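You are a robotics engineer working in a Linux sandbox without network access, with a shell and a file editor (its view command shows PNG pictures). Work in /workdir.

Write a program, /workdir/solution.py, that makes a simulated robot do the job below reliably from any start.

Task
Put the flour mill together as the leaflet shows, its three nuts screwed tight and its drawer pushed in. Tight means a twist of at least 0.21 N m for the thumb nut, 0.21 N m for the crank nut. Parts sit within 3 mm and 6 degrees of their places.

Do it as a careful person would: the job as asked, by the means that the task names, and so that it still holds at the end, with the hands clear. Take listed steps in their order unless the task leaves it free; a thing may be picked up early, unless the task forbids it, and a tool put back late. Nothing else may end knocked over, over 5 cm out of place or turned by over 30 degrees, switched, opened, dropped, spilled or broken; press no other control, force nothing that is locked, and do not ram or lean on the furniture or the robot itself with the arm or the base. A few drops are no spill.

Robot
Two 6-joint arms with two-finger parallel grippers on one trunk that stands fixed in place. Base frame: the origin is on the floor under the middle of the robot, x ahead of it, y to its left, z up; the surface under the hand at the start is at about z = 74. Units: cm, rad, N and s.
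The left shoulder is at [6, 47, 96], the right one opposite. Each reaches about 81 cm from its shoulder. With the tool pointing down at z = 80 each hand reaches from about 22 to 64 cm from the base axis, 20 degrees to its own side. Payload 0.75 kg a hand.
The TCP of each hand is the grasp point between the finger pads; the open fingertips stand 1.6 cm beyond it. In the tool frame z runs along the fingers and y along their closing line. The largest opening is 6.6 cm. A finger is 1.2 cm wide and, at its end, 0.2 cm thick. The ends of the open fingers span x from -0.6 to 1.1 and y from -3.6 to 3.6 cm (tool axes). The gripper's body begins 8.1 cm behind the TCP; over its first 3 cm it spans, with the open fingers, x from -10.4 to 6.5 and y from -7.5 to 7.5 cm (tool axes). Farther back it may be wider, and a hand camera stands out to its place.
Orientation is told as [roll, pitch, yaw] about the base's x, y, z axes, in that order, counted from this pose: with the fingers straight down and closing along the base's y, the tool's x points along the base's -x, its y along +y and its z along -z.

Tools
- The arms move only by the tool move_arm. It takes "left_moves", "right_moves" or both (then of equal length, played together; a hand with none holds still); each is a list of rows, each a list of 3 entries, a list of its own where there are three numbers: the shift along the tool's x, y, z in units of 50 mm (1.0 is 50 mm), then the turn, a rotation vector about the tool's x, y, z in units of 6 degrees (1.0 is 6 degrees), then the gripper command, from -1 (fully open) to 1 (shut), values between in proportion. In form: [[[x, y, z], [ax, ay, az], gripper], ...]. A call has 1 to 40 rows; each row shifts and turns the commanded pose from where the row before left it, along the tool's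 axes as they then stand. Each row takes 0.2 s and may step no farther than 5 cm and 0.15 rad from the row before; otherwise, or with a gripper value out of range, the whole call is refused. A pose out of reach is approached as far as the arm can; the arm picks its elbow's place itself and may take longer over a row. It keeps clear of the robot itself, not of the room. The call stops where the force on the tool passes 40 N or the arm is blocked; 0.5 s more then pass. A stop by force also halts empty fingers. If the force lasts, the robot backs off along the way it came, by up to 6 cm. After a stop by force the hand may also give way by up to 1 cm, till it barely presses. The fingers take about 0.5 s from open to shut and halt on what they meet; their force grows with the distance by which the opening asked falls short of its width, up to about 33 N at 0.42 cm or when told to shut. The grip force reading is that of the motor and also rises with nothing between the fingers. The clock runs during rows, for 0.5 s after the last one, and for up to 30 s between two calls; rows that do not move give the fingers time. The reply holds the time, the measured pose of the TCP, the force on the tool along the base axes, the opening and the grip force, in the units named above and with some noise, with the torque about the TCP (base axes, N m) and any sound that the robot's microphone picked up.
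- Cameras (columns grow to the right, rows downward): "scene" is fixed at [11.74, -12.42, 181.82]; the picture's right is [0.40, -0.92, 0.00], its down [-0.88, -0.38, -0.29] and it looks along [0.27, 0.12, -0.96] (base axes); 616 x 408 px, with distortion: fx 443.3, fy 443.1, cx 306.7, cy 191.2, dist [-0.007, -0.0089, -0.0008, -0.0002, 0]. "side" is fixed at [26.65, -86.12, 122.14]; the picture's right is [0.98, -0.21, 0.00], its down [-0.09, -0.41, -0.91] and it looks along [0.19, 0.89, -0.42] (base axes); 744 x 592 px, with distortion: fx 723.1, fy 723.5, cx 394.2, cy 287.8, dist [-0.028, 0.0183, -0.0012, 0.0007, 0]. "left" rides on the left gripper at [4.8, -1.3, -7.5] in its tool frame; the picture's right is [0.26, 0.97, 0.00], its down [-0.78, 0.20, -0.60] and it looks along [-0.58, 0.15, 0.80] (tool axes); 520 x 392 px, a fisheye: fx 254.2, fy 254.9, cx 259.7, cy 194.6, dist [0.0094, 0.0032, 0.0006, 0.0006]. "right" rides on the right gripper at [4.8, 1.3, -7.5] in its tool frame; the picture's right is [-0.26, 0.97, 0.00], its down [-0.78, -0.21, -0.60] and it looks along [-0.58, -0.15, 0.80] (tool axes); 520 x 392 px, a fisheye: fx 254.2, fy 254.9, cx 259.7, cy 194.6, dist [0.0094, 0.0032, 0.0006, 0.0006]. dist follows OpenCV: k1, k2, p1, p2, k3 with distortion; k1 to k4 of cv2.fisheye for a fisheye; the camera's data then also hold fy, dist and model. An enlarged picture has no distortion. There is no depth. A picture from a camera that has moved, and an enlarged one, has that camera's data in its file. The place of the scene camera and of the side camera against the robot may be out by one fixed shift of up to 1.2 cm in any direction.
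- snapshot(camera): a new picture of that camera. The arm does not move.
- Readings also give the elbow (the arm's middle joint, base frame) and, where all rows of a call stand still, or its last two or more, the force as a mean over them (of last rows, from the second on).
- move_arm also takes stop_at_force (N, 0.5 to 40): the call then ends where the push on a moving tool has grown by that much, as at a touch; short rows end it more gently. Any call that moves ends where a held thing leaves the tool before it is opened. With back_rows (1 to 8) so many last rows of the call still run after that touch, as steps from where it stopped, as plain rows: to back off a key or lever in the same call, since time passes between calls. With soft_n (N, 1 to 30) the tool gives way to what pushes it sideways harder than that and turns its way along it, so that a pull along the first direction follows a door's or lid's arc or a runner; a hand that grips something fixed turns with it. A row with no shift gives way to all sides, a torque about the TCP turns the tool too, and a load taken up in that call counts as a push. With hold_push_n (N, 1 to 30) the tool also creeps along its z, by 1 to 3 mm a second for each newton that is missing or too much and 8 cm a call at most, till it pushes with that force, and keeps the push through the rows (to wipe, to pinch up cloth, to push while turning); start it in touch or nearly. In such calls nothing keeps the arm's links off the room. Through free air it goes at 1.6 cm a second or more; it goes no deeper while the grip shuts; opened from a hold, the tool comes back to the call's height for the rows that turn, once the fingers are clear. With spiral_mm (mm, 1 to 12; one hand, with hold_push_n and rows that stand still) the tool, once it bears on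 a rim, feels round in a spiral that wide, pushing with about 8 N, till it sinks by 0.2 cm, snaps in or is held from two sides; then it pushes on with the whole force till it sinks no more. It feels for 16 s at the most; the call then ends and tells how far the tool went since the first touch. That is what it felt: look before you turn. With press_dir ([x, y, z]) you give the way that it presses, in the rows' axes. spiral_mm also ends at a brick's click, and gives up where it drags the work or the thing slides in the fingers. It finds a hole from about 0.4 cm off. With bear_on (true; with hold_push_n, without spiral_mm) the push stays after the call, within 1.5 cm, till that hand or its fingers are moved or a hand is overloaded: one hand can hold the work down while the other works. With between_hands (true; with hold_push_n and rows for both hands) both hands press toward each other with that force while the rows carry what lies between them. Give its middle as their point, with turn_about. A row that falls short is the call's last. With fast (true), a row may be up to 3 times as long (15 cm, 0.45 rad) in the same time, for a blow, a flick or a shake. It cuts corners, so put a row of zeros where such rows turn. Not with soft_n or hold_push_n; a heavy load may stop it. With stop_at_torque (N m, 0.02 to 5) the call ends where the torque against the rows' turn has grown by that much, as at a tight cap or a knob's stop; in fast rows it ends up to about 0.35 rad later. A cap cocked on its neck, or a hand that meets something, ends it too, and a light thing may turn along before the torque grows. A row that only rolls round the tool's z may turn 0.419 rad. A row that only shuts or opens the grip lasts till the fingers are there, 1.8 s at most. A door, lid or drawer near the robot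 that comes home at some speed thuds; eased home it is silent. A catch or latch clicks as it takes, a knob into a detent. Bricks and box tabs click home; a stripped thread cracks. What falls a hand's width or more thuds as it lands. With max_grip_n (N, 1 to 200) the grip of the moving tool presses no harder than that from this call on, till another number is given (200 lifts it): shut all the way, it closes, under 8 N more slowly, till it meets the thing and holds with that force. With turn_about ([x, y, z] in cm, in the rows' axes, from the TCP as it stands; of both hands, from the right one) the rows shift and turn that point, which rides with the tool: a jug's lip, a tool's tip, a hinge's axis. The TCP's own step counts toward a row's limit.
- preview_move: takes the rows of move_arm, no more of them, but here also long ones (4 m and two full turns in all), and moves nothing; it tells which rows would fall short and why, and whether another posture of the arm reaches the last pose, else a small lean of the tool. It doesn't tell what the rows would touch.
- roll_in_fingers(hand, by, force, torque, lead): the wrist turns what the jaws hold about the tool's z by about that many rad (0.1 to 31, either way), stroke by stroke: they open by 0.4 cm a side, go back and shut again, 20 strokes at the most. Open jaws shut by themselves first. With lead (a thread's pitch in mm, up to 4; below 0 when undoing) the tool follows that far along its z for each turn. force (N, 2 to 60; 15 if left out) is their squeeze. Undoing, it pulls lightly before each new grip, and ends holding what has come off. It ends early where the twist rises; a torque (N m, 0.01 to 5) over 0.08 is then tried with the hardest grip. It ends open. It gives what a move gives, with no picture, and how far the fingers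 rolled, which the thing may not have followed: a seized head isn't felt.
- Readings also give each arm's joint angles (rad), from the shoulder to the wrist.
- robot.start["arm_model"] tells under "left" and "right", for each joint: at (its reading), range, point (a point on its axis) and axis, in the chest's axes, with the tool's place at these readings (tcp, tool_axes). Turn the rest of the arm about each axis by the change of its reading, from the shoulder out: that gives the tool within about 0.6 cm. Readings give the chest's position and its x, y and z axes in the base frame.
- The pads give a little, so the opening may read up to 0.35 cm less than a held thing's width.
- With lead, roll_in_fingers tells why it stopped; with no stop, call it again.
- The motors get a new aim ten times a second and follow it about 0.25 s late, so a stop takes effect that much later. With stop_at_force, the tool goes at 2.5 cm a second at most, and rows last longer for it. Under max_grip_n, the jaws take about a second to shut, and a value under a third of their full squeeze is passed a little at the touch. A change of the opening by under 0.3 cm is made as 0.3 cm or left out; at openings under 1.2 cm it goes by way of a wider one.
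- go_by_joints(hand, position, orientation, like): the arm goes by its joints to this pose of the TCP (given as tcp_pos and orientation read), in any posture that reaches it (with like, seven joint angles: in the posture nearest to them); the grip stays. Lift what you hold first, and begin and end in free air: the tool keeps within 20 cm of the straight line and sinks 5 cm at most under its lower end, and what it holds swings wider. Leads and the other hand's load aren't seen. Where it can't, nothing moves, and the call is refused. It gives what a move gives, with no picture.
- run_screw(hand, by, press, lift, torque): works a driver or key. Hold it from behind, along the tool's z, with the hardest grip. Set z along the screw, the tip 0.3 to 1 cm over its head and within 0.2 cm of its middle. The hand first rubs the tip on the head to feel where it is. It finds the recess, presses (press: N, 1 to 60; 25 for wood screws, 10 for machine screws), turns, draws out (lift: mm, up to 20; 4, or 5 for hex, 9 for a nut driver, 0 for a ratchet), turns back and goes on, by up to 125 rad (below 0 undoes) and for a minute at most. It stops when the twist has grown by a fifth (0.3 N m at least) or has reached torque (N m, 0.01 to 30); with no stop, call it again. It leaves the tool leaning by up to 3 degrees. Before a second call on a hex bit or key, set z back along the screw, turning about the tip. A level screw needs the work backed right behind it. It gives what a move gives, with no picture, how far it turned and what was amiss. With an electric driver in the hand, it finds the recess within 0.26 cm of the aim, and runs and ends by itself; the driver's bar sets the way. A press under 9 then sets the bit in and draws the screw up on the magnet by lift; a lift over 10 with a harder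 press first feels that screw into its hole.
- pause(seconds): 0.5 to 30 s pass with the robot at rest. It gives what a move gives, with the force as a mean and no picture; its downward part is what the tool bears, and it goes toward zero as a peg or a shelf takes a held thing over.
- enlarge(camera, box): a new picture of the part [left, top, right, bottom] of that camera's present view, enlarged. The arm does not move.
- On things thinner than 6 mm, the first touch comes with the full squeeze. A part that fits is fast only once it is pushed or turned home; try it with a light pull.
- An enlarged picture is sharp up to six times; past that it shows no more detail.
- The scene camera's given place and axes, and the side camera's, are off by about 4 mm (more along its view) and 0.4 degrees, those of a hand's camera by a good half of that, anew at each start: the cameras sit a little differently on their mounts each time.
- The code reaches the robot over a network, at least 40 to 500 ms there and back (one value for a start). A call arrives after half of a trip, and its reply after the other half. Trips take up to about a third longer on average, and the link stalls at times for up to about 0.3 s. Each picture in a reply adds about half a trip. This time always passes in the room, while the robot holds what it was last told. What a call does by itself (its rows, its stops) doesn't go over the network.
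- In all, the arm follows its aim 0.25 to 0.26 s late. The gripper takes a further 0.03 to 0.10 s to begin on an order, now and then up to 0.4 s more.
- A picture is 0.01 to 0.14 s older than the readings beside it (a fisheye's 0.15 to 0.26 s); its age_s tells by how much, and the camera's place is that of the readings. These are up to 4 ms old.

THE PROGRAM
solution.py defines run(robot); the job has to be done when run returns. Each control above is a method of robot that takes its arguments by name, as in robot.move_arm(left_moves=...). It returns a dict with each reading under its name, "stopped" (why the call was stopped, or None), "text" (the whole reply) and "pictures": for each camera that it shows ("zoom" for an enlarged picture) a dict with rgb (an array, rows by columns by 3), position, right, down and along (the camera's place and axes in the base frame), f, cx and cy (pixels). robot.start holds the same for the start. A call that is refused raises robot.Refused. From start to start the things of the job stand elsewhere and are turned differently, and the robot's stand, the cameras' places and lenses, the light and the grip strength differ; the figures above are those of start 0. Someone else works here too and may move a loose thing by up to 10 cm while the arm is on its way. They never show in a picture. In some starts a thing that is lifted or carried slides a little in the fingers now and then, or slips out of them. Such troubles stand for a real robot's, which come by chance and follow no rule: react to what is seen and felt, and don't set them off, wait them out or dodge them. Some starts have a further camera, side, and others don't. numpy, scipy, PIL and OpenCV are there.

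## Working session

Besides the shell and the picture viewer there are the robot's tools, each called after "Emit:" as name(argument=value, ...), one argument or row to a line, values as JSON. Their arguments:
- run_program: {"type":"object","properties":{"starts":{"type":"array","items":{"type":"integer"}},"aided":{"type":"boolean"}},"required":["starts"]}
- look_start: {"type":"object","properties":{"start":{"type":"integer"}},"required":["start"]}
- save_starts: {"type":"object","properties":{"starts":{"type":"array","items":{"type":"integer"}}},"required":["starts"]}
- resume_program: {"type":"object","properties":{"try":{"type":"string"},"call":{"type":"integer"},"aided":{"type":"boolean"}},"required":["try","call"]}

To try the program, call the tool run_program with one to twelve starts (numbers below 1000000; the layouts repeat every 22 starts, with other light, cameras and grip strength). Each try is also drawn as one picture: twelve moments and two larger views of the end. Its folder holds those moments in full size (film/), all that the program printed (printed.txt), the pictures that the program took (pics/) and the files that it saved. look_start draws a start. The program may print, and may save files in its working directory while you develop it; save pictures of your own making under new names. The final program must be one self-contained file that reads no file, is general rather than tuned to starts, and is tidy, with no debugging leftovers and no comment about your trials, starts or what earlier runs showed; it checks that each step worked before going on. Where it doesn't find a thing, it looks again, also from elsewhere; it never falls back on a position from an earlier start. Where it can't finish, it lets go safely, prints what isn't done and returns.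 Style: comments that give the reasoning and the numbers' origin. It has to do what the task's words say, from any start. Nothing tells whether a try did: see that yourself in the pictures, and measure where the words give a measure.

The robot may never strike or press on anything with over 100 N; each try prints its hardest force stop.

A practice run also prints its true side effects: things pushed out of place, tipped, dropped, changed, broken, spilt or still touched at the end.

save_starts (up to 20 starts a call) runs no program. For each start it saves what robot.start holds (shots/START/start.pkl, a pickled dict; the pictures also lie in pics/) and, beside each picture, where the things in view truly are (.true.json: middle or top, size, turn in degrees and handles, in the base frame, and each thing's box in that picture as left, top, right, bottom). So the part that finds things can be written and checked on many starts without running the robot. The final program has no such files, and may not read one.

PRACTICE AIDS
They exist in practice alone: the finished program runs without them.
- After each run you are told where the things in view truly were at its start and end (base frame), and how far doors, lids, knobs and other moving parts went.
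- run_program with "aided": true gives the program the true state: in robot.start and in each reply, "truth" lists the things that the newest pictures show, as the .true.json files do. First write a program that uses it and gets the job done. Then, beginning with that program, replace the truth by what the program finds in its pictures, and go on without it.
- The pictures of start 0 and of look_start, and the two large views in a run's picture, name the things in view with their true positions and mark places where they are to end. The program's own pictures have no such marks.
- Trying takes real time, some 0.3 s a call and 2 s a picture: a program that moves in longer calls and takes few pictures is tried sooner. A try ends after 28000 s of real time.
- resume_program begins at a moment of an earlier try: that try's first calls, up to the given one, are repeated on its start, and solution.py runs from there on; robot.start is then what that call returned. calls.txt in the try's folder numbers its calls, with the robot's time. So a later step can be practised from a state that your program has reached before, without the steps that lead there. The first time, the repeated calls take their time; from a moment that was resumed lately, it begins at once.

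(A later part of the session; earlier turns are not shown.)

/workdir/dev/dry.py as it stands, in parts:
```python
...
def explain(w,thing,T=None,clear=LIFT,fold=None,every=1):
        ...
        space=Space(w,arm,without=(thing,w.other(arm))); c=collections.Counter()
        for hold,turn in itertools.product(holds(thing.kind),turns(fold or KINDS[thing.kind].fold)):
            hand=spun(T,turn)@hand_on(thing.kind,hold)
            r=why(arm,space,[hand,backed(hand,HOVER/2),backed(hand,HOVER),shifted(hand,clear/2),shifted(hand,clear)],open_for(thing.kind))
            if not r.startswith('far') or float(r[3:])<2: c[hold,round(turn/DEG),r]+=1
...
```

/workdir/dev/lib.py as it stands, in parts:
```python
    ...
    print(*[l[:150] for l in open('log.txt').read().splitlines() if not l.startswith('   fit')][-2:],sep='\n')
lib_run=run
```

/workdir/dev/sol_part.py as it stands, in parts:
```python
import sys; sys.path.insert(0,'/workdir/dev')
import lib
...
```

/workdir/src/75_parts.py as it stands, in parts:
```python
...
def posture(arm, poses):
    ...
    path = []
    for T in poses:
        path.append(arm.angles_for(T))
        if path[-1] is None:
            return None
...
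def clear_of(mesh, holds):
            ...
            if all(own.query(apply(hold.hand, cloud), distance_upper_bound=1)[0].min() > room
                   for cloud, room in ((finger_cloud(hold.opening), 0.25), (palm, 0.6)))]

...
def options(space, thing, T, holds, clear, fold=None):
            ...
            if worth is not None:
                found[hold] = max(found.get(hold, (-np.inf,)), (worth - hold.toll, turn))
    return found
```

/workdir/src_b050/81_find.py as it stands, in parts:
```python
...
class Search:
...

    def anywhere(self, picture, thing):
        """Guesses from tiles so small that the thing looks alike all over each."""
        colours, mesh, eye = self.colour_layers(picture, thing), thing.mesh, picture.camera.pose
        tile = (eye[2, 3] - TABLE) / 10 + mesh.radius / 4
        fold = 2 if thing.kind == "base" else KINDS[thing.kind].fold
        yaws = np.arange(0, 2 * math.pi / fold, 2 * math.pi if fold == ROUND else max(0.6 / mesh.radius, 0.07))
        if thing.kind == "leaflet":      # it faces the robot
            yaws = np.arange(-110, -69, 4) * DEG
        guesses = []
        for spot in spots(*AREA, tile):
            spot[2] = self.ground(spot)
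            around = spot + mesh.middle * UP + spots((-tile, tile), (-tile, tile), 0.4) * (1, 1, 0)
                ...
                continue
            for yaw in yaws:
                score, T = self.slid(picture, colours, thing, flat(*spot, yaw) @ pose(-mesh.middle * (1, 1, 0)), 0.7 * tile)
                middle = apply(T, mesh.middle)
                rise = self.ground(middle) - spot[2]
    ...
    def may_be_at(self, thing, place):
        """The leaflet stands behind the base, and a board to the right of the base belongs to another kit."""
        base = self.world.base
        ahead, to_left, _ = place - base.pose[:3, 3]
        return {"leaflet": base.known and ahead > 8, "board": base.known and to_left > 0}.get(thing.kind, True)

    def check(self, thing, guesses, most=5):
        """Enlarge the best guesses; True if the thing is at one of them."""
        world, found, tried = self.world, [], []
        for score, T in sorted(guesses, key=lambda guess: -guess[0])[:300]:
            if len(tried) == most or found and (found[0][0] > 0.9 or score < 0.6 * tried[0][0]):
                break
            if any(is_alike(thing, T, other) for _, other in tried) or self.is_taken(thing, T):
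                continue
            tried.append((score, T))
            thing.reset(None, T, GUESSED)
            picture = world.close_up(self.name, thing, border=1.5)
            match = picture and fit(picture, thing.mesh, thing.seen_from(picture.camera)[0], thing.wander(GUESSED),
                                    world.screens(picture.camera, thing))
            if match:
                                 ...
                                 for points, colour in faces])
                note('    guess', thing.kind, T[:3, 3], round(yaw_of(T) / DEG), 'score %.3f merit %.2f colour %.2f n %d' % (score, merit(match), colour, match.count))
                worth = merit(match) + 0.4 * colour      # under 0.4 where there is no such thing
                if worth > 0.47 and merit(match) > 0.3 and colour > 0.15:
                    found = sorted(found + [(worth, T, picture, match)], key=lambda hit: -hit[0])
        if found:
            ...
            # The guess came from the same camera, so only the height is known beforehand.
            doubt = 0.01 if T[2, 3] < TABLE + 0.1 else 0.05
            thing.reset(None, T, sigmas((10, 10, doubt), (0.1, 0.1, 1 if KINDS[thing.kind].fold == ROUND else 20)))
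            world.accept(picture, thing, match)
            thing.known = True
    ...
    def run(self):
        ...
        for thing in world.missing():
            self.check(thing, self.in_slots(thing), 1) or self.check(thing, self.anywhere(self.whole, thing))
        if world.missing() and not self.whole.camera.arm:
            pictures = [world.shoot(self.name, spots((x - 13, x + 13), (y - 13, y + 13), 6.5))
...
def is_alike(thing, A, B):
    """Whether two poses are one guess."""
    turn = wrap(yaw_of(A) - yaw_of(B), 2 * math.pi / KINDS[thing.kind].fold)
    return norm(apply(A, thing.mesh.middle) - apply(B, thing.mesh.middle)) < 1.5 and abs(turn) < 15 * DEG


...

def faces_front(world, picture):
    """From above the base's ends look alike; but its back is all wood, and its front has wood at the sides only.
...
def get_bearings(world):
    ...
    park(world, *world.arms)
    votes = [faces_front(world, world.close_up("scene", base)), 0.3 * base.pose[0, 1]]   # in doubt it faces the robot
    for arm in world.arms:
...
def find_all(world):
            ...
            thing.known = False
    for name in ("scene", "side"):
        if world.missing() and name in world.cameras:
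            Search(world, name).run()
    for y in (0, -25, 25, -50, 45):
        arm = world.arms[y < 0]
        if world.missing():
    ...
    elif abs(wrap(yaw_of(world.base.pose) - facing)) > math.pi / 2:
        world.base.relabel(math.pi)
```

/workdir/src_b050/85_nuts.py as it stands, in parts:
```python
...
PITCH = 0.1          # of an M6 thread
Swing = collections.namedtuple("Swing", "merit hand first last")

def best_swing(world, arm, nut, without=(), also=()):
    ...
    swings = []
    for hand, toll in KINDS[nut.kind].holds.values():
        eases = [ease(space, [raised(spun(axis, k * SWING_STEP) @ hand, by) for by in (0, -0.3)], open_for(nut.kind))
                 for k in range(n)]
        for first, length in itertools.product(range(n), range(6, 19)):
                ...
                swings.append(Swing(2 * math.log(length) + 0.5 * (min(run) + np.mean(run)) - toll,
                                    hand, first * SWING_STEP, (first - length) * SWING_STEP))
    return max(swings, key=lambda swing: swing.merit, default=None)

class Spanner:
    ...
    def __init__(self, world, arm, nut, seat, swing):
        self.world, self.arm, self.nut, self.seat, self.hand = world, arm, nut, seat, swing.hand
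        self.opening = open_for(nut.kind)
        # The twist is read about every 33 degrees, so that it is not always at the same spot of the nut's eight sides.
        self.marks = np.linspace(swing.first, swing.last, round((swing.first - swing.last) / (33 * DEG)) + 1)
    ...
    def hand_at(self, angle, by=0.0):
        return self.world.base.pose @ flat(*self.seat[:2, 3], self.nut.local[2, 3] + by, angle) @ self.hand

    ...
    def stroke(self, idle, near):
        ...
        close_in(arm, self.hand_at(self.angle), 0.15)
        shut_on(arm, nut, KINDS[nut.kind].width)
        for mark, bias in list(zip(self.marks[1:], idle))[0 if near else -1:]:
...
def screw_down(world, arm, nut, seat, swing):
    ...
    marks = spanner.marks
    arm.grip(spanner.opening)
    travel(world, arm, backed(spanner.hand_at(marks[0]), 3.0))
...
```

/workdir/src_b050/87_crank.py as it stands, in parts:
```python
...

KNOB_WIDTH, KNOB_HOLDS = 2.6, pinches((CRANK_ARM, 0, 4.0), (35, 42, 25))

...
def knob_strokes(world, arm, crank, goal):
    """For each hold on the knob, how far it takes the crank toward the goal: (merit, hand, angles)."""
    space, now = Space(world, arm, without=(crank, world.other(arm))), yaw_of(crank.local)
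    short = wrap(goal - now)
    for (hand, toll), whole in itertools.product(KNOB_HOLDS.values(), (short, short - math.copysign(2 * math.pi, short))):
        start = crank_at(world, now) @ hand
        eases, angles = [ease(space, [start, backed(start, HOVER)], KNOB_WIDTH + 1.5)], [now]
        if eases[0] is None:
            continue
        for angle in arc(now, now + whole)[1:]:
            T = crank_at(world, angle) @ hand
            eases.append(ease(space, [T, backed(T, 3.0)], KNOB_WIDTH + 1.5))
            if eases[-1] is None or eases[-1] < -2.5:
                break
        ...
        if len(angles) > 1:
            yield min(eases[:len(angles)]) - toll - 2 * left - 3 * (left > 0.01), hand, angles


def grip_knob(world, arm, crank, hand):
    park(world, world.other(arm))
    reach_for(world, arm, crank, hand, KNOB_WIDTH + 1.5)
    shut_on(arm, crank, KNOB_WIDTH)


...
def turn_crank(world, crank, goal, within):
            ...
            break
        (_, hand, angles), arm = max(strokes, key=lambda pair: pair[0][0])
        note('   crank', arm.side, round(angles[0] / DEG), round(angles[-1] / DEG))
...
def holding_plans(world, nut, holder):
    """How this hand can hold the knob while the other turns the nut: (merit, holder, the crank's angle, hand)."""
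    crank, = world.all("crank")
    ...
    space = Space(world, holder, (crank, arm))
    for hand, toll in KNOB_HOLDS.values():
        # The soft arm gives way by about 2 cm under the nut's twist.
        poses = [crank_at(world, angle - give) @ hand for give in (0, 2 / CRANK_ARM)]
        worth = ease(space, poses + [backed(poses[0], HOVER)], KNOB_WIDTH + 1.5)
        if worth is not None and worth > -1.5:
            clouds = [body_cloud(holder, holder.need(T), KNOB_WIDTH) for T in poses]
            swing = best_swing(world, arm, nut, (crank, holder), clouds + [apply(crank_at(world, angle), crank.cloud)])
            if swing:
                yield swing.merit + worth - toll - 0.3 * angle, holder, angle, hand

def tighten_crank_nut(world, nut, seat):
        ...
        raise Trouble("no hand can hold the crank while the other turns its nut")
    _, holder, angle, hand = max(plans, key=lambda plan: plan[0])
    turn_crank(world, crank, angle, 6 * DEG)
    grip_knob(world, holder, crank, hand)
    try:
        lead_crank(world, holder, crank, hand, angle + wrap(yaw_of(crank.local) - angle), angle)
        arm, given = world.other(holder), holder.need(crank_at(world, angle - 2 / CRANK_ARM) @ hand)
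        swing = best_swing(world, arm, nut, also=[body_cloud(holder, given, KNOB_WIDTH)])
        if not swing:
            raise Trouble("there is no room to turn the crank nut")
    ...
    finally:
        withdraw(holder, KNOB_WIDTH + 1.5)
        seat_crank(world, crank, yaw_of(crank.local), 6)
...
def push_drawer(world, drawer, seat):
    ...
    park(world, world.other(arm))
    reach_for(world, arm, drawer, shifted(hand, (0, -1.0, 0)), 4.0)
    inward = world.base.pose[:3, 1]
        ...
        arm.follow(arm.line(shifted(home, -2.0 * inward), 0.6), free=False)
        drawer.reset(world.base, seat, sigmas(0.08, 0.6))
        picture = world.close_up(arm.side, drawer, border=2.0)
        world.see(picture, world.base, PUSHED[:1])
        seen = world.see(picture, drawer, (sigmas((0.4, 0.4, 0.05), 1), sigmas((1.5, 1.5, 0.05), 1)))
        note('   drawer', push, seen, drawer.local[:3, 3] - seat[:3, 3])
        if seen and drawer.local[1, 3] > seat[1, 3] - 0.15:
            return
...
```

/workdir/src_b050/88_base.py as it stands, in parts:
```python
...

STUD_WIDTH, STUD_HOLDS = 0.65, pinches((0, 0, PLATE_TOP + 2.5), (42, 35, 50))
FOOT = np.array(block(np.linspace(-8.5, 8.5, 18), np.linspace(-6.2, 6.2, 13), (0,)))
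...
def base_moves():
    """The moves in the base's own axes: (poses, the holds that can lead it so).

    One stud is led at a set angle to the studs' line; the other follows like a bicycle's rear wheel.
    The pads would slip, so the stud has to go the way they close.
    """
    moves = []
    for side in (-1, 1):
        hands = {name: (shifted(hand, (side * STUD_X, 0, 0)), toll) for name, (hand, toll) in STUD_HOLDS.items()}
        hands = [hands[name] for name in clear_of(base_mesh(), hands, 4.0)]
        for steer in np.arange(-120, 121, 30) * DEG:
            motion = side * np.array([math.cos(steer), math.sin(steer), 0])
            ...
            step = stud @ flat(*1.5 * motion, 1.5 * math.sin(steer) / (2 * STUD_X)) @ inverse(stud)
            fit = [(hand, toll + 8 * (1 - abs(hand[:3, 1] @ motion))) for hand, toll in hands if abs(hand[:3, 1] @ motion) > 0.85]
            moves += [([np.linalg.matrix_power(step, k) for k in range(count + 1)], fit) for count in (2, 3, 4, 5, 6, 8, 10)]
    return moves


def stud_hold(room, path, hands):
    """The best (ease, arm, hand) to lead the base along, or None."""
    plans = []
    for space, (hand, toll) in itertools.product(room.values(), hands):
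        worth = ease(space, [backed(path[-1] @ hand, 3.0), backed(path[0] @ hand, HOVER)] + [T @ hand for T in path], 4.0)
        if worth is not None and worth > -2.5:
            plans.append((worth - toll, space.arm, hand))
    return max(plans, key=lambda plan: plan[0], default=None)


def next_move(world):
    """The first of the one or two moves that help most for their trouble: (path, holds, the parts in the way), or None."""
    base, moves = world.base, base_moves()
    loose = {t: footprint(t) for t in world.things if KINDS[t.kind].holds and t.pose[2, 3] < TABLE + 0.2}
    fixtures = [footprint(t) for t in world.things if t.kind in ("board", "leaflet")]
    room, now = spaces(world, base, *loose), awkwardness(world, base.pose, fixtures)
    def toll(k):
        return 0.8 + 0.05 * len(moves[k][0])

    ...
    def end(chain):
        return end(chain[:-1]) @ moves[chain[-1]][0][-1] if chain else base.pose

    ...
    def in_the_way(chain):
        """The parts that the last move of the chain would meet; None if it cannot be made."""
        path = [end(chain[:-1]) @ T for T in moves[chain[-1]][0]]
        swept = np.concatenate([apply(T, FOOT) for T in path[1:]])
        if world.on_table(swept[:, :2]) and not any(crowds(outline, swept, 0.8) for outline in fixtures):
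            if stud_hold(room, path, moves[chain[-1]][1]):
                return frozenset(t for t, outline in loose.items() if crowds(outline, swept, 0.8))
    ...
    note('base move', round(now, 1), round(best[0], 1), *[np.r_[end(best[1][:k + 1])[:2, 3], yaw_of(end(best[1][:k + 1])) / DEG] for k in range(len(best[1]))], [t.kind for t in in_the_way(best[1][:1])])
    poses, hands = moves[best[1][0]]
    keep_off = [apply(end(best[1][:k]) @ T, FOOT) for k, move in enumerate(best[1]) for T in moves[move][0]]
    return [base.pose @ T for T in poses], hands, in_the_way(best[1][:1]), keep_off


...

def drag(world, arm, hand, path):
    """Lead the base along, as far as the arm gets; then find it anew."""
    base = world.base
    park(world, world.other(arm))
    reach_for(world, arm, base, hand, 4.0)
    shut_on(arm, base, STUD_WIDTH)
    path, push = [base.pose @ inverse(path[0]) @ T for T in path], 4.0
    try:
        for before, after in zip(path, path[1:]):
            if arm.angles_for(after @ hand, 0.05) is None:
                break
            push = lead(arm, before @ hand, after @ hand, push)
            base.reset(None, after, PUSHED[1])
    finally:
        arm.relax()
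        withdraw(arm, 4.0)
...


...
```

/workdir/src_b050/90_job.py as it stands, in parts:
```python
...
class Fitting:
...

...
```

```bash
cd /workdir
cat > src/82_plan.py <<'EOF'
# ---------------------------------------------------------------------------
# Which arm, and which hold
# ---------------------------------------------------------------------------

Plan = collections.namedtuple("Plan", "ease arm hold here there")   # here, there: the part's turns
MIDDLE = (36, 0)     # both arms reach this spot with room to turn the hand


def best_plan(here, there):
    """From each arm's options at two places, the best way from the one to the other, or None."""
    plans = [Plan(here[arm][hold][0] + there[arm][hold][0], arm, hold, here[arm][hold][1], there[arm][hold][1])
             for arm in here for hold in here[arm] if hold in there[arm]]
    return max(plans, key=lambda plan: plan.ease, default=None)


def spaces(world, *without):
    """Each arm's space once the other arm is parked."""
    return {arm: Space(world, arm, (world.other(arm), *without)) for arm in world.arms}


def both(world, thing, T, clear=LIFT, fold=None, without=(), makeshift=False):
    return {arm: options(space, thing, T, holds_of(thing.kind, makeshift), clear, fold)
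            for arm, space in spaces(world, thing, *without).items()}


def ways_to_take(world, thing, without=()):
    """The options where the part is now; makeshift ones only if it has toppled, or if the mill bars all others."""
    if not is_toppled(thing.pose):
        here = both(world, thing, thing.pose, without=without)
        if any(here.values()) or any(both(world, thing, thing.pose, without=world.loose()).values()):
            return here
    return both(world, thing, thing.pose, without=without, makeshift=True)


def take(world, thing, plan, lift=LIFT):
    park(world, world.other(plan.arm))
    thing.relabel(plan.here)
    note('  take', thing.kind, plan.arm.side, plan.hold, round(plan.ease, 2), round(plan.here / DEG), round(plan.there / DEG))
    pick(world, plan.arm, thing, plan.hold, lift)


def free_places(world, thing, near, keep_off=(), lying=False):
    """Poses on the bare table with room for the fingers, the nearest to a spot first."""
    others = [apply(t.pose, t.cloud) for t in world.things if t.known and t is not thing] + list(keep_off)
    taken = cKDTree(np.concatenate([*others, world.fence])[:, :2])
    poses = attitudes(thing, (45 if lying else 22.5) * DEG, not lying, lying)
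    for spot in sorted(itertools.product(np.arange(28, 58, 3.0), np.arange(-51, 43, 3.0)),
                       key=lambda spot: math.dist(spot, near[:2])):
        for T in (shifted(T, (*spot, TABLE)) for T in poses):
            points = apply(T, thing.cloud[::4])[:, :2]
            if world.on_table(points) and taken.query(points, distance_upper_bound=3)[0].min() > 2.0:
                yield T


def put_down(world, arm, place):
    """Set the held part on the table, feeling for it."""
    thing, way = arm.held, Way(world, arm, inverse(world.base.pose) @ place, pose(R=place[:3, :3].T), 0.5)
    travel(world, arm, way.hand_at(2.0))
    survey(world, arm)
    world.look(arm.side, thing, slips(arm))
    way.go(0.7)
    way.sink(-0.6, 0.3, 0.0)
    thing.fell = is_toppled(place) or lean_of(inverse(place) @ thing.pose) > 5 * DEG
    let_go(world, arm, None)
    turn = rot((0, 0, yaw_of(thing.pose @ inverse(place))))
    thing.reset(None, pose((*thing.pose[:2, 3], place[2, 3]), turn @ place[:3, :3]), np.zeros(6))
    thing.loosen(PUSHED[0])
    confirm(world, arm, thing)


def best_relay(world, thing, near, there=None, keep_off=(), lying=False):
    """The best way to a free place near a spot, from which the part can go on with one of the options `there`.

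    Returns (the ease of the worse half, the first half's plan, the place), or None.
    """
    here, room, found = ways_to_take(world, thing), spaces(world, thing), []

    def plan_via(place, end):
        return {arm: options(room[arm], thing, place, end[arm], LIFT) for arm in world.arms}

    places = free_places(world, thing, near, keep_off, lying) if any(here.values()) else ()
    for place in itertools.islice(places, 200 if lying else None):     # there is no end of ways to lie
        second = best_plan(plan_via(place, there), there) if there else Plan(0.0, *[None] * 4)
        first = second and best_plan(here, plan_via(place, here))
        if first:
            found.append((first.ease + second.ease, min(first.ease, second.ease), first, place))
            if len(found) >= (8 if max(choice[1] for choice in found) > -2 else 30):
                break
    return max(found, key=lambda choice: choice[0])[1:] if found else None


def relay(world, thing, found):
    """Carry out what best_relay has found; False if that is nothing."""
    if found:
        _, plan, place = found
        note('  aside', thing.kind, place[:2, 3], round(yaw_of(place) / DEG), round(lean_of(place) / DEG))
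        take(world, thing, plan)
        put_down(world, plan.arm, spun(place, plan.there))
    return bool(found)


def disc(x, y, radius):
    return np.concatenate([at_height(circle(r, x, y), TABLE) for r in np.arange(1, radius, 2)])


def neighbours(world, thing, points, within=np.inf):
    """The other loose parts, by their distance from some points."""
    tree = cKDTree(points)
    apart = {t: tree.query(apply(t.pose, t.cloud))[0].min() for t in world.loose() if t is not thing}
    return [t for t in sorted(apart, key=apart.get) if apart[t] < within]


def set_aside(world, thing, keep_off=(), depth=2):
    """Move a part, if possible not into the middle; or else a neighbour that hems it in. False if neither can be done."""
    near = thing.pose[:3, 3]
    return (relay(world, thing, best_relay(world, thing, near, keep_off=[*keep_off, disc(*MIDDLE, 10)])
                  or best_relay(world, thing, near, keep_off=keep_off))
            or make_room(world, thing, keep_off, depth))


def make_room(world, thing, keep_off=(), depth=2):
    """Where its neighbours keep the hands from a part, move the nearest of them. False if that cannot help."""
    def count(*without):
        return sum(map(len, ways_to_take(world, thing, without).values()))

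    near, now = neighbours(world, thing, apply(thing.pose, thing.cloud))[:3], count()
    keep_off = [disc(*apply(thing.pose, thing.mesh.middle)[:2], 12), *keep_off]
    return any(count(*others) > now and set_aside(world, others[0], keep_off, depth - 1)
               for others in ([[t] for t in near] + [near[:2], near] if depth else ()))


def clear_middle(world, thing):
    """Make room in which the part can go from hand to hand. False if there is nothing to move."""
    return any(set_aside(world, other, [disc(*MIDDLE, 14)]) for other in neighbours(world, thing, [(*MIDDLE, TABLE)], 12))


def bring_nearer(world, thing, there, count, lying=False):
    """One move toward a place from which the part can go on; `count` such moves have gone before."""
    def anywhere_else():     # it may take two relays
        return relay(world, thing, best_relay(world, thing, MIDDLE, None, [apply(thing.pose, thing.cloud)], lying))

    in_reach = any(ways_to_take(world, thing).values())
    if not (in_reach and (relay(world, thing, best_relay(world, thing, MIDDLE, there, lying=lying))
                          or count % 3 and clear_middle(world, thing) or anywhere_else() or clear_middle(world, thing))
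            or make_room(world, thing)):
        raise Trouble(f"no hand can get at the {thing.kind}")


def stand_up(world, thing):
    """Set a part that has toppled on its foot; if need be, by way of another of its sides."""
    for count in range(4):
        if is_toppled(thing.pose) and not relay(world, thing, best_relay(world, thing, MIDDLE)):
            upright = both(world, thing, flat(*MIDDLE, TABLE), fold=ROUND, without=world.things, makeshift=True)
            bring_nearer(world, thing, upright, count, lying=True)


def fetch(world, thing, goal, clear, fold=None):
    """Pick the part up in a hold that also suits its goal. Returns the arm, and the part's turn there.

    A part that lies the wrong way, or by the wrong arm, is first set down elsewhere.
    """
    if thing.kind != "spindle":     # which is too slender to stand on the table
        stand_up(world, thing)
    lying = is_toppled(thing.pose)
    there = both(world, thing, goal, clear, fold, makeshift=lying)
    if not any(there.values()):
        raise Trouble(f"no hand can reach the {thing.kind}'s place")
    for count in range(9):
        plan = best_plan(ways_to_take(world, thing), there)
        if not plan:
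            bring_nearer(world, thing, there, count, lying)
            continue
        easier = plan.ease < -2.7 and count < 2 and best_relay(world, thing, MIDDLE, there, lying=lying)
        if not (easier and easier[0] >= plan.ease + 1 and relay(world, thing, easier)):
            take(world, thing, plan)
            return plan.arm, plan.there
    raise Trouble(f"no hand can take the {thing.kind} to its place")


def lay_by(world, arm):
    """Set the held part down at the nearest place that the hand can get to as it holds it."""
    thing, space = arm.held, Space(world, arm)
    for lying in (False, True):
        for place, turn in itertools.product(free_places(world, thing, MIDDLE, lying=lying), turns(KINDS[thing.kind].fold)):
            hand = spun(place, turn) @ inverse(thing.local)
            if (ease(space, [hand, backed(hand, 3.0), raised(hand, 2.0)], min(arm.gap + 1.6, WIDEST)) or -9) > -1.5:
                return put_down(world, arm, spun(place, turn))
    raise Trouble(f"there is no place to set the {thing.kind} down")
EOF
python3 - <<'EOF'
import sys; sys.path.insert(0,'/workdir/dev')
from ed import sub
# ---- finder
sub('81_find.py','''    def anywhere(self, picture, thing):
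        """Guesses from tiles so small that the thing looks alike all over each."""
        colours, mesh, eye = self.colour_layers(picture, thing), thing.mesh, picture.camera.pose
        tile = (eye[2, 3] - TABLE) / 10 + mesh.radius / 4
        fold = 2 if thing.kind == "base" else KINDS[thing.kind].fold
        yaws = np.arange(0, 2 * math.pi / fold, 2 * math.pi if fold == ROUND else max(0.6 / mesh.radius, 0.07))
        if thing.kind == "leaflet":      # it faces the robot
            yaws = np.arange(-110, -69, 4) * DEG
        guesses = []
        for spot in spots(*AREA, tile):
''','''    def anywhere(self, picture, thing, area=AREA):
        """Guesses from tiles so small that the thing looks alike all over each."""
        colours, mesh, eye = self.colour_layers(picture, thing), thing.mesh, picture.camera.pose
        tile = (eye[2, 3] - TABLE) / 10 + mesh.radius / 4
        poses = attitudes(thing, max(0.6 / mesh.radius, 0.07), toppled=thing.fell)
        if thing.kind == "leaflet":      # it faces the robot
            poses = [T for T in poses if abs(yaw_of(T) + math.pi / 2) < 20 * DEG]
        guesses = []
        for spot in spots(*area, tile):
''')
sub('81_find.py','''            for yaw in yaws:
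                score, T = self.slid(picture, colours, thing, flat(*spot, yaw) @ pose(-mesh.middle * (1, 1, 0)), 0.7 * tile)
''','''            for T in poses:
                score, T = self.slid(picture, colours, thing, shifted(T, spot), 0.7 * tile)
''')
sub('81_find.py','''        base = self.world.base
        ahead, to_left, _ = place - base.pose[:3, 3]
        return {"leaflet": base.known and ahead > 8, "board": base.known and to_left > 0}.get(thing.kind, True)
''','''        world, base = self.world, self.world.base
        if world.table is not None:      # a part may have been moved by 10 cm, but not over the front edge
            return world.on_table(place[None, :2], 14) and place[0] > world.table.min_bound[0] - 6
        ahead, to_left, _ = place - base.pose[:3, 3]
        return {"leaflet": base.known and ahead > 8, "board": base.known and to_left > 0}.get(thing.kind, True)
''')
sub('81_find.py','''        world, found, tried = self.world, [], []
        for score, T in sorted(guesses, key=lambda guess: -guess[0])[:300]:
            if len(tried) == most or found and (found[0][0] > 0.9 or score < 0.6 * tried[0][0]):
                break
''','''        world, found, tried = self.world, [], []
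        doubt = GUESSED + sigmas(0, (4, 4, 0)) * thing.fell
        for score, T in sorted(guesses, key=lambda guess: -guess[0])[:300]:
            if len(tried) == most or found and (found[0][0] > 0.9 + 0.2 * thing.fell or score < 0.6 * tried[0][0]):
                break
''')
sub('81_find.py','''            thing.reset(None, T, GUESSED)
            picture = world.close_up(self.name, thing, border=1.5)
            match = picture and fit(picture, thing.mesh, thing.seen_from(picture.camera)[0], thing.wander(GUESSED),
''','''            thing.reset(None, T, doubt)
            picture = world.close_up(self.name, thing, border=1.5)
            match = picture and fit(picture, thing.mesh, thing.seen_from(picture.camera)[0], thing.wander(doubt),
''')
sub('81_find.py','''round(yaw_of(T) / DEG), 'score''','''round(yaw_of(T) / DEG), round(lean_of(T) / DEG), 'score''')
sub('81_find.py','''                worth = merit(match) + 0.4 * colour      # under 0.4 where there is no such thing
''','''                worth = merit(match) + 0.4 * colour      # under 0.4 where there is no such thing
                worth -= 0.25 * any(is_alike(thing, there, other) for other in thing.not_at) + 0.04 * is_toppled(T)
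''')
sub('81_find.py','''            doubt = 0.01 if T[2, 3] < TABLE + 0.1 else 0.05
            thing.reset(None, T, sigmas((10, 10, doubt), (0.1, 0.1, 1 if KINDS[thing.kind].fold == ROUND else 20)))
''','''            height = 0.01 if T[2, 3] < TABLE + 0.1 else 0.05
            thing.reset(None, T, sigmas(0, (0, 0, 1 if KINDS[thing.kind].fold == ROUND else 20)))
            thing.loosen(sigmas((10, 10, height), 0.1) + sigmas(0.1, (3, 3, 15 * is_toppled(T))) * thing.fell)
''')
sub('81_find.py','''            self.check(thing, self.in_slots(thing), 1) or self.check(thing, self.anywhere(self.whole, thing))
''','''            if not self.check(thing, self.in_slots(thing), 1):
                self.check(thing, self.anywhere(self.whole, thing), 5 + 5 * thing.fell)
''')
sub('81_find.py','''    turn = wrap(yaw_of(A) - yaw_of(B), 2 * math.pi / KINDS[thing.kind].fold)
    return norm(apply(A, thing.mesh.middle) - apply(B, thing.mesh.middle)) < 1.5 and abs(turn) < 15 * DEG
''','''    turn = max(abs(wrap(yaw_of(inverse(A) @ B), 2 * math.pi / KINDS[thing.kind].fold)), lean_of(inverse(A) @ B))
    return norm(apply(A, thing.mesh.middle) - apply(B, thing.mesh.middle)) < 1.5 and turn < 15 * DEG
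''')
sub('81_find.py','''def faces_front(world, picture):''','''def look_closer(world, thing):
    """From afar a small part that has fallen looks much the same either way up; a hand's camera tells."""
    place, views = apply(thing.pose, thing.mesh.middle), []
    for arm in world.arms:
        space = Space(world, arm, (world.other(arm),))
        for heading, tilt in itertools.product(turns(12), (35, 20)):
            T = backed(pose(place, tool_axes(heading, tilt * DEG)), 7 + thing.mesh.radius)
            views.append((ease(space, [T], WIDEST), tilt / 100, arm, T))
    views = [view for view in views if view[0] is not None]
    if views:
        _, _, arm, T = max(views, key=lambda view: view[0] + view[1])
        park(world, world.other(arm))
        arm.grip(WIDEST)
        travel(world, arm, T)
        thing.known, before = False, thing.pose
        survey(world, arm)
        search, area = Search(world, arm.side), [(v - 1, v + 1) for v in place[:2]]
        if not search.check(thing, search.anywhere(world.close_up(arm.side, thing, border=2.5), thing, area), 12):
            thing.not_at.append(before)
            raise Trouble(f"the {thing.kind} is not where it seemed to be")
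        note('  closer', thing.kind, thing.pose[:3, 3], round(yaw_of(thing.pose) / DEG), round(lean_of(thing.pose) / DEG))


def faces_front(world, picture):''')
sub('81_find.py','''    votes = [faces_front''','''    if "side" in world.cameras:     # this camera's error, too, has to be known before it can find anything
        for thing in [base, *world.all("board")]:
            world.look("side", thing)
    votes = [faces_front''')
sub('81_find.py','''    for name in ("scene", "side"):
        if world.missing() and name in world.cameras:
            Search(world, name).run()
    for y in (0, -25, 25, -50, 45):
''','''    sought = world.missing()
    for name in ("scene", "side"):
        if world.missing() and name in world.cameras:
            Search(world, name).run()
    toppled = [thing for thing in world.missing() if thing in world.loose() and not thing.fell]
    for thing in toppled:     # something may have knocked it over
        thing.fell = world.table is not None
    if any(thing.fell for thing in toppled):
        Search(world, "scene").run()
    for y in (0, -25, 25, -50, 45):
''')
sub('81_find.py','''        world.base.relabel(math.pi)
''','''        world.base.relabel(math.pi)
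    for thing in sought:
        if thing.fell:
            look_closer(world, thing)
''',0)
s=open('/workdir/src/81_find.py').read()
print(s.count('for thing in sought'))
EOF
grep -n "relabel" -A4 src/81_find.py
```

```text
1
292:        base.relabel(math.pi)
293-
294-
295-def first_run(marks, flags, default):
296-    """The first mark from which on three flags are set."""
--
358:        world.base.relabel(math.pi)
359-    for thing in sought:
360-        if thing.fell:
361-            look_closer(world, thing)
```

```bash
cd /workdir
python3 - <<'EOF'
import sys; sys.path.insert(0,'/workdir/dev')
from ed import sub
sub('81_find.py','''        if thing.fell:
            look_closer''','''        if thing.fell and (thing.mesh.radius < 3 or is_toppled(thing.pose)):
            look_closer''')
sub('81_find.py','''        if not search.check(thing, search.anywhere(world.close_up(arm.side, thing, border=2.5), thing, area), 12):
''','''        guesses = search.anywhere(world.close_up(arm.side, thing, border=2.5), thing, area)
        if not search.check(thing, [(max([0] + [score for score, _ in guesses]), before)] + guesses, 12):
''')
# ---- nuts
sub('85_nuts.py','"merit hand first last"','"merit hold first last"')
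sub('85_nuts.py','''    for hand, toll in KINDS[nut.kind].holds.values():
        eases = [ease(space, [raised(spun(axis, k * SWING_STEP) @ hand, by) for by in (0, -0.3)], open_for(nut.kind))
''','''    for hold in KINDS[nut.kind].holds:
        eases = [ease(space, [raised(spun(axis, k * SWING_STEP) @ hold.hand, by) for by in (0, -0.3)], hold.opening)
''')
sub('85_nuts.py''',''' - toll,
                                    hand, first''',''' - hold.toll,
                                    hold, first''')
sub('85_nuts.py','''        self.world, self.arm, self.nut, self.seat, self.hand = world, arm, nut, seat, swing.hand
        self.opening = open_for(nut.kind)
''','''        self.world, self.arm, self.nut, self.seat, self.hold = world, arm, nut, seat, swing.hold
''')
sub('85_nuts.py','angle) @ self.hand','angle) @ self.hold.hand')
sub('85_nuts.py','KINDS[nut.kind].width','self.hold.width')
sub('85_nuts.py','spanner.opening','swing.hold.opening',0)
# ---- crank
sub('87_crank.py','KNOB_WIDTH, KNOB_HOLDS = 2.6, pinches((CRANK_ARM, 0, 4.0), (35, 42, 25))','KNOB_HOLDS = pinches((CRANK_ARM, 0, 4.0), 2.6, (35, 42, 25))')
sub('87_crank.py','(merit, hand, angles)','(merit, hold, angles)')
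sub('87_crank.py','''    for (hand, toll), whole in itertools.product(KNOB_HOLDS.values(), (short, short - math.copysign(2 * math.pi, short))):
        start = crank_at(world, now) @ hand
        eases, angles = [ease(space, [start, backed(start, HOVER)], KNOB_WIDTH + 1.5)], [now]
''','''    for hold, whole in itertools.product(KNOB_HOLDS, (short, short - math.copysign(2 * math.pi, short))):
        start = crank_at(world, now) @ hold.hand
        eases, angles = [ease(space, [start, backed(start, HOVER)], hold.opening)], [now]
''')
sub('87_crank.py','''            T = crank_at(world, angle) @ hand
            eases.append(ease(space, [T, backed(T, 3.0)], KNOB_WIDTH + 1.5))
''','''            T = crank_at(world, angle) @ hold.hand
            eases.append(ease(space, [T, backed(T, 3.0)], hold.opening))
''')
sub('87_crank.py','- toll - 2 * left - 3 * (left > 0.01), hand, angles','- hold.toll - 2 * left - 3 * (left > 0.01), hold, angles')
sub('87_crank.py','''def grip_knob(world, arm, crank, hand):
    park(world, world.other(arm))
    reach_for(world, arm, crank, hand, KNOB_WIDTH + 1.5)
    shut_on(arm, crank, KNOB_WIDTH)
''','''def grip_knob(world, arm, crank, hold):
    park(world, world.other(arm))
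    reach_for(world, arm, crank, hold)
    shut_on(arm, crank, hold.width)
''')
sub('87_crank.py','''        (_, hand, angles), arm = max''','''        (_, hold, angles), arm = max''')
sub('87_crank.py','''        grip_knob(world, arm, crank, hand)
        lead_crank(world, arm, crank, hand, angles[0] + wrap(yaw_of(crank.local) - angles[0]), angles[-1])
        withdraw(arm, KNOB_WIDTH + 1.5)
''','''        grip_knob(world, arm, crank, hold)
        lead_crank(world, arm, crank, hold.hand, angles[0] + wrap(yaw_of(crank.local) - angles[0]), angles[-1])
        withdraw(arm, hold.opening)
''')
sub('87_crank.py',"the crank's angle, hand)","the crank's angle, hold)")
sub('87_crank.py','''    for hand, toll in KNOB_HOLDS.values():
        # The soft arm gives way by about 2 cm under the nut's twist.
        poses = [crank_at(world, angle - give) @ hand for give in (0, 2 / CRANK_ARM)]
        worth = ease(space, poses + [backed(poses[0], HOVER)], KNOB_WIDTH + 1.5)
        if worth is not None and worth > -1.5:
            clouds = [body_cloud(holder, holder.need(T), KNOB_WIDTH) for T in poses]
''','''    for hold in KNOB_HOLDS:
        # The soft arm gives way by about 2 cm under the nut's twist.
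        poses = [crank_at(world, angle - give) @ hold.hand for give in (0, 2 / CRANK_ARM)]
        worth = ease(space, poses + [backed(poses[0], HOVER)], hold.opening)
        if worth is not None and worth > -1.5:
            clouds = [body_cloud(holder, holder.need(T), hold.width) for T in poses]
''')
sub('87_crank.py','worth - toll - 0.3 * angle, holder, angle, hand','worth - hold.toll - 0.3 * angle, holder, angle, hold')
sub('87_crank.py','''    _, holder, angle, hand = max(plans, key=lambda plan: plan[0])
    turn_crank(world, crank, angle, 6 * DEG)
    grip_knob(world, holder, crank, hand)
    try:
        lead_crank(world, holder, crank, hand, angle + wrap(yaw_of(crank.local) - angle), angle)
        arm, given = world.other(holder), holder.need(crank_at(world, angle - 2 / CRANK_ARM) @ hand)
        swing = best_swing(world, arm, nut, also=[body_cloud(holder, given, KNOB_WIDTH)])
''','''    _, holder, angle, hold = max(plans, key=lambda plan: plan[0])
    turn_crank(world, crank, angle, 6 * DEG)
    grip_knob(world, holder, crank, hold)
    try:
        lead_crank(world, holder, crank, hold.hand, angle + wrap(yaw_of(crank.local) - angle), angle)
        arm, given = world.other(holder), holder.need(crank_at(world, angle - 2 / CRANK_ARM) @ hold.hand)
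        swing = best_swing(world, arm, nut, also=[body_cloud(holder, given, hold.width)])
''')
sub('87_crank.py','withdraw(holder, KNOB_WIDTH + 1.5)','withdraw(holder, hold.opening)')
sub('87_crank.py','reach_for(world, arm, drawer, shifted(hand, (0, -1.0, 0)), 4.0)','reach_for(world, arm, drawer, Hold(shifted(hand, (0, -1.0, 0)), 2.5, 0.0))')
sub('87_crank.py','drawer.reset(world.base, seat, sigmas(0.08, 0.6))','drawer.reset(world.base, seat, sigmas((0.08, 0.1, 0.02), 0.3))')
sub('87_crank.py','(sigmas((0.4, 0.4, 0.05), 1), sigmas((1.5, 1.5, 0.05), 1))','(sigmas((0.1, 0.4, 0.02), 1), sigmas((0.1, 1.5, 0.05), 1))')
sub('87_crank.py','seat[1, 3] - 0.15','seat[1, 3] - 0.2')
# ---- base
sub('88_base.py','STUD_WIDTH, STUD_HOLDS = 0.65, pinches((0, 0, PLATE_TOP + 2.5), (42, 35, 50))','''STUD_WIDTH = 0.65
STUD_HOLDS = pinches((0, 0, PLATE_TOP + 2.5), 2.5, (42, 35, 50))     # opened wide, for the base is seen from afar only
STRENGTH = 7.5     # N m about its waist; beyond that an arm gives way so far that it counts as blocked
Move = collections.namedtuple("Move", "poses holds force")''')
sub('88_base.py','''    """The moves in the base's own axes: (poses, the holds that can lead it so).

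    One stud is led at a set angle to the studs' line; the other follows like a bicycle's rear wheel.
    The pads would slip, so the stud has to go the way they close.
    """''','''    """The moves in the base's own axes, with the holds that can lead it so, and the force that it takes.

    One stud is led at a set angle to the studs' line; the other follows like a bicycle's rear wheel.
    The pads would slip, so the stud has to go the way they close. The base slides at 18 N, and pivots at 10.
    """''')
sub('88_base.py','''        hands = {name: (shifted(hand, (side * STUD_X, 0, 0)), toll) for name, (hand, toll) in STUD_HOLDS.items()}
        hands = [hands[name] for name in clear_of(base_mesh(), hands, 4.0)]
''','''        holds = clear_of(base_mesh(), [Hold(shifted(hold.hand, (side * STUD_X, 0, 0)), hold.width, hold.toll)
                                       for hold in STUD_HOLDS])
''')
sub('88_base.py','''            fit = [(hand, toll + 8 * (1 - abs(hand[:3, 1] @ motion))) for hand, toll in hands if abs(hand[:3, 1] @ motion) > 0.85]
            moves += [([np.linalg.matrix_power(step, k) for k in range(count + 1)], fit) for count in (2, 3, 4, 5, 6, 8, 10)]
''','''            askew = {hold: 1 - abs(hold.hand[:3, 1] @ motion) for hold in holds}
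            apt = [Hold(hold.hand, hold.width, hold.toll + 8 * askew[hold]) for hold in holds if askew[hold] < 0.15]
            force = motion * math.hypot(18 * math.cos(steer), 10 * math.sin(steer))
            moves += [Move([np.linalg.matrix_power(step, k) for k in range(count + 1)], apt, force)
                      for count in (2, 3, 4, 5, 6, 8, 10)]
''')
sub('88_base.py','''def stud_hold(room, path, hands):
    """The best (ease, arm, hand) to lead the base along, or None."""
    plans = []
    for space, (hand, toll) in itertools.product(room.values(), hands):
        worth = ease(space, [backed(path[-1] @ hand, 3.0), backed(path[0] @ hand, HOVER)] + [T @ hand for T in path], 4.0)
        if worth is not None and worth > -2.5:
            plans.append((worth - toll, space.arm, hand))
    return max(plans, key=lambda plan: plan[0], default=None)


def next_move(world):
    """The first of the one or two moves that help most for their trouble: (path, holds, the parts in the way), or None."""
    base, moves = world.base, base_moves()
    loose = {t: footprint(t) for t in world.things if KINDS[t.kind].holds and t.pose[2, 3] < TABLE + 0.2}
''','''def stud_hold(room, start, move, strength):
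    """The best (ease, arm, hold) to make this move from this pose of the base, or None."""
    plans = []
    for (arm, space), hold in itertools.product(room.items(), move.holds):
        hands = [start @ T @ hold.hand for T in move.poses]
        strain = max(abs(np.cross(hands[k][:3, 3] - arm.shoulder, (start @ move.poses[k])[:3, :3] @ move.force)[2]) / 100
                     for k in (0, -1))
        worth = None if strain > strength else ease(space, [backed(hands[-1], 3.0), backed(hands[0], HOVER), *hands], hold.opening)
        if worth is not None and worth > -2.5:
            plans.append((worth - hold.toll, arm, hold))
    return max(plans, key=lambda plan: plan[0], default=None)


def next_move(world, strength):
    """The first of the one or two moves that help most for their trouble; or None.

    With it come the parts that are in its way, and the ground that both moves sweep.
    """
    base, moves = world.base, base_moves()
    loose = {t: footprint(t) for t in world.loose() if apply(t.pose, t.cloud)[:, 2].min() < TABLE + 0.2}
''')
sub('88_base.py','0.05 * len(moves[k][0])','0.05 * len(moves[k].poses)')
sub('88_base.py','moves[chain[-1]][0][-1] if chain','moves[chain[-1]].poses[-1] if chain')
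sub('88_base.py','''        path = [end(chain[:-1]) @ T for T in moves[chain[-1]][0]]
        swept = np.concatenate([apply(T, FOOT) for T in path[1:]])
''','''        start, move = end(chain[:-1]), moves[chain[-1]]
        swept = np.concatenate([apply(start @ T, FOOT) for T in move.poses[1:]])
''')
sub('88_base.py','stud_hold(room, path, moves[chain[-1]][1])','stud_hold(room, start, move, strength)')
sub('88_base.py','''    poses, hands = moves[best[1][0]]
    keep_off = [apply(end(best[1][:k]) @ T, FOOT) for k, move in enumerate(best[1]) for T in moves[move][0]]
    return [base.pose @ T for T in poses], hands, in_the_way(best[1][:1]), keep_off
''','''    ground = [apply(end(best[1][:k]) @ T, FOOT) for k, number in enumerate(best[1]) for T in moves[number].poses]
    return moves[best[1][0]], in_the_way(best[1][:1]), ground
''')
sub('88_base.py','''def drag(world, arm, hand, path):
    """Lead the base along, as far as the arm gets; then find it anew."""
    base = world.base
    park(world, world.other(arm))
    reach_for(world, arm, base, hand, 4.0)
    shut_on(arm, base, STUD_WIDTH)
    path, push = [base.pose @ inverse(path[0]) @ T for T in path], 4.0
    try:
        for before, after in zip(path, path[1:]):
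            if arm.angles_for(after @ hand, 0.05) is None:
                break
            push = lead(arm, before @ hand, after @ hand, push)
            base.reset(None, after, PUSHED[1])
    finally:
        arm.relax()
        withdraw(arm, 4.0)
        park(world, arm)
        base.known = False
    find_all(world)
''','''def drag(world, arm, hold, move):
    """Lead the base along, as far as the arm gets; then find it anew. False if the arm was not up to it."""
    base = world.base
    park(world, world.other(arm))
    reach_for(world, arm, base, hold)
    shut_on(arm, base, STUD_WIDTH)
    path, push, done = [base.pose @ T for T in move.poses], 4.0, False
    with contextlib.suppress(Trouble):
        for before, after in zip(path, path[1:]):
            if arm.angles_for(after @ hold.hand, 0.05) is None:
                break
            push = lead(arm, before @ hold.hand, after @ hold.hand, push)
            base.reset(None, after, PUSHED[1])
        done = True
    arm.relax()
    withdraw(arm, hold.opening)
    park(world, arm)
    base.known = False
    find_all(world)
    return done
''')
sub('88_base.py','''    for _ in range(5):
        move = next_move(world)
        if not move:
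            return
        path, hands, in_the_way, keep_off = move
        for thing in sorted(in_the_way, key=lambda thing: -thing.mesh.middle[2]):
            while crowds(footprint(thing), np.concatenate(keep_off), 0.8):
                set_aside(world, thing, keep_off)
        plan = stud_hold(spaces(world, world.base), path, hands)
        if not plan:
            raise Trouble("no hand can get at the base's studs")
        drag(world, *plan[1:], path)
''','''    strength = STRENGTH
    for _ in range(6):
        found = next_move(world, strength)
        if not found:
            return
        move, in_the_way, ground = found
        for thing in sorted(in_the_way, key=lambda thing: -thing.mesh.middle[2]):
            while crowds(footprint(thing), np.concatenate(ground), 0.8):
                if not set_aside(world, thing, ground):
                    raise Trouble(f"the {thing.kind} is in the base's way")
        plan = stud_hold(spaces(world, world.base), world.base.pose, move, 1.05 * strength)
        if not plan:
            raise Trouble("no hand can get at the base's studs")
        if not drag(world, *plan[1:], move):
            strength *= 0.8
''')
# ---- job
sub('90_job.py','''        return Way(self.world, arm, raised(spun(self.seat, turn), 0.2 * (self.step.kind == "drawer")), self.axes)
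''','''        seat = raised(spun(self.seat, turn), 0.2 * (self.step.kind == "drawer"))
        return Way(self.world, arm, seat, self.axes, self.step.gates[0] + 0.15)
''')
sub('90_job.py','''        world, thing, gate = self.world, self.thing, self.step.gates[0]
        if thing.parent is world.base:    # it is stuck on its way
''','''        world, thing, gate = self.world, self.thing, self.step.gates[0]
        if thing.parent in world.arms and not self.way.is_open(self.step.low, gate + self.step.lead):
            self.way = None
            lay_by(world, thing.parent)    # it has slid, and needs a new hold
        if thing.parent is world.base:    # it is stuck on its way
''')
sub('90_job.py','''        if thing.parent is not None and not self.way.is_open(self.step.low, gate + self.step.lead):
            lay_by(world, thing.parent)    # it has slid, and needs a new hold
        if thing.parent is None:
''','''        if thing.parent is None:
            self.way = None
''')
sub('90_job.py','''        if math.hypot(x, y) > 0.5 or lean_of(thing.local) > 8 * DEG or height > step.low + (0.5 if step.low else 0.25):
''','''        lean = lean_of(thing.local)     # on a crank that droops, it lifts the hub's middle
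        if math.hypot(x, y) > 0.5 or lean > 8 * DEG or height > step.low + (0.5 if step.low else 0.25 + 1.1 * lean):
''')
sub('90_job.py','''        world, thing, way = self.world, self.thing, self.way
        for arm in world.arms:
            if arm.held and holds_still(world, arm):
                if way and way.arm is arm and norm(way.offset[:2]) < 1.5 and way.height < self.step.gates[0] + 1.0:
                    way.aside = np.zeros(3)
                    way.go(self.step.gates[0] + 1.5)
                continue
            if arm.held:
                arm.held.hang_on(None)
                arm.held.known, arm.held = False, None
            get_clear(world, arm)
        if thing and not thing.known and way and not self.on:
            self.seek_on_way()
''','''        thing, way, gate = self.thing, self.way, self.step.gates[0]
        free_hands(self.world, way and way.arm)
        if way and way.arm.held and norm(way.offset[:2]) < 3.5 and way.height < gate + 1.0:
            way.aside = np.zeros(3)
            way.go(gate + 1.5)
        if way and not thing.known and not self.on:
            self.seek_on_way()
''')
sub('90_job.py','''                if world.look(name, thing, SLID[1:]) and thing.support > 0.45:
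                    thing.known = True
                    return
        thing.hang_on(None)
''','''                picture = world.close_up(name, thing, border=2.0)
                world.see(picture, world.base, PUSHED[:1])
                if world.see(picture, thing, SLID[1:]) and thing.support > 0.45:
                    thing.known = True
                    return
        thing.hang_on(None)
        thing.fell = True
''')
sub('90_job.py','''def keep_at(name''','''def free_hands(world, busy=None):
    """Set down what is still in a hand, other than the busy one, and draw the empty hands clear."""
    for arm in world.arms:
        if arm.held and not holds_still(world, arm):
            arm.held.hang_on(None)
            arm.held.known, arm.held.fell, arm.held = False, True, None
        if not arm.held:
            get_clear(world, arm)
    for arm in world.arms:
        if arm.held and arm is not busy:
            lay_by(world, arm)


def keep_at(name''')
sub('90_job.py','''    for arm in world.arms:
        with contextlib.suppress(Trouble):
            if arm.held:
                lay_by(world, arm)
        with contextlib.suppress(Trouble):
            if not arm.held:
                get_clear(world, arm)
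                park(world, arm)
''','''    with contextlib.suppress(Trouble):
        free_hands(world)
    for arm in world.arms:
        with contextlib.suppress(Trouble):
            if not arm.held:
                park(world, arm)
''')
sub('90_job.py','''        for arm in world.arms:
            get_clear(world, arm)
        find_all(world)
''','''        free_hands(world)
        find_all(world)
''')
sub('90_job.py','''        keep_at("base", lambda: (find_all(world), get_bearings(world), place_base(world)), all_clear)
''','''        keep_at("kit", lambda: (find_all(world), get_bearings(world)), all_clear)
        try:
            keep_at("base", lambda: place_base(world), all_clear)
        except Trouble as trouble:     # the job may still be done where it stands
            print(f"base: {trouble}; it stays where it is")
            all_clear()
''')
# dev
sub('/workdir/dev/lib.py','lib_run=run','''lib_run=run
def _hold_repr(h):
    z=h.hand[:3,2]; tilt=math.acos(np.clip(-z[2],-1,1)); head=math.atan2(z[1],z[0]) if tilt>0.01 else 0
    return '(%d,%d%s toll %.1f)'%(round(head/DEG),round(tilt/DEG),'' if h.hand[2,0]<0.01 else ' up',h.toll)
Hold.__repr__=_hold_repr
Thing.fell=False; Thing.not_at=[]''')
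sub('/workdir/dev/dry.py','''        for hold,turn in itertools.product(holds(thing.kind),turns(fold or KINDS[thing.kind].fold)):
            hand=spun(T,turn)@hand_on(thing.kind,hold)
''','''        for hold,turn in itertools.product(holds_of(thing.kind),turns(fold or KINDS[thing.kind].fold)):
            hand=spun(T,turn)@hold.hand
''')
sub('/workdir/dev/dry.py','open_for(thing.kind))','hold.opening)')
EOF
grep -n "open_for\|hand_on\|\.width\|nearest_loose\|KNOB_WIDTH" src/*.py | grep -v "picture.width\|lens.width\|self.width\|hold.width"; cat dev/drysum.sh
export OMP_NUM_THREADS=1
cat > /tmp/t.py <<'EOF'
import sys; sys.path.insert(0,'/workdir/dev')
from lib import *
for k,v in KINDS.items():
    if v.holds:
        t=time.time(); r=toppled_poses(k)
        print(k,len(holds_of(k)),len(holds_of(k,True)),[(round(lean_of(T)/DEG),round(math.atan2(-T[2,1],-T[2,0])/DEG),round(T[2,3],2)) for T in r],'%.1fs'%(time.time()-t))
EOF
python3 /tmp/t.py
```

```text
for f in "$@"; do grep -E '===|base move|aside|Stopped|put together|Error|Traceback|take.* -[2-9]\.[0-9]* ' $f | cut -c1-100 | sed 's/^ *//; s/Not done.*//; s/The mill is put together./OK/; s/  */ /g' | tr '\n' ';' | sed 's/===/\n/g'; done; echo
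bushing 4 80 [(180, -90, np.float64(1.9)), (63, 84, np.float64(0.69)), (90, 84, np.float64(1.3))] 0.3s
spindle 96 726 [(93, 82, np.float64(1.11)), (180, -90, np.float64(15.5))] 0.5s
burr 72 420 [(107, 96, np.float64(2.1)), (180, -90, np.float64(3.2))] 0.3s
housing 120 725 [(180, -90, np.float64(4.6)), (90, 76, np.float64(2.9)), (90, 95, np.float64(2.9)), (90, 108, np.float64(2.91)), (128, 31, np.float64(5.12)), (128, 149, np.float64(5.12)), (134, 13, np.float64(5.28)), (134, 167, np.float64(5.28))] 0.5s
hopper 6 58 [(180, -90, np.float64(5.3)), (67, 94, np.float64(2.2))] 0.4s
spacer 4 80 [(90, 82, np.float64(0.8))] 0.3s
bridge 5 5 [(90, 90, np.float64(1.5)), (90, 0, np.float64(6.9))] 0.1s
crank 9 347 [(84, 89, np.float64(1.08)), (84, -89, np.float64(1.08)), (156, 152, np.float64(2.08)), (156, -152, np.float64(2.08))] 0.2s
thumb nut 4 80 [(180, -90, np.float64(1.5)), (90, 84, np.float64(1.4))] 0.2s
crank nut 4 156 [(180, -90, np.float64(2.7)), (69, 67, np.float64(0.83)), (90, 67, np.float64(1.42))] 0.3s
drawer 12 207 [(179, 90, np.float64(4.33)), (90, 177, np.float64(3.23)), (90, 3, np.float64(3.23)), (90, 90, np.float64(6.05)), (90, -90, np.float64(6.03))] 0.3s
```

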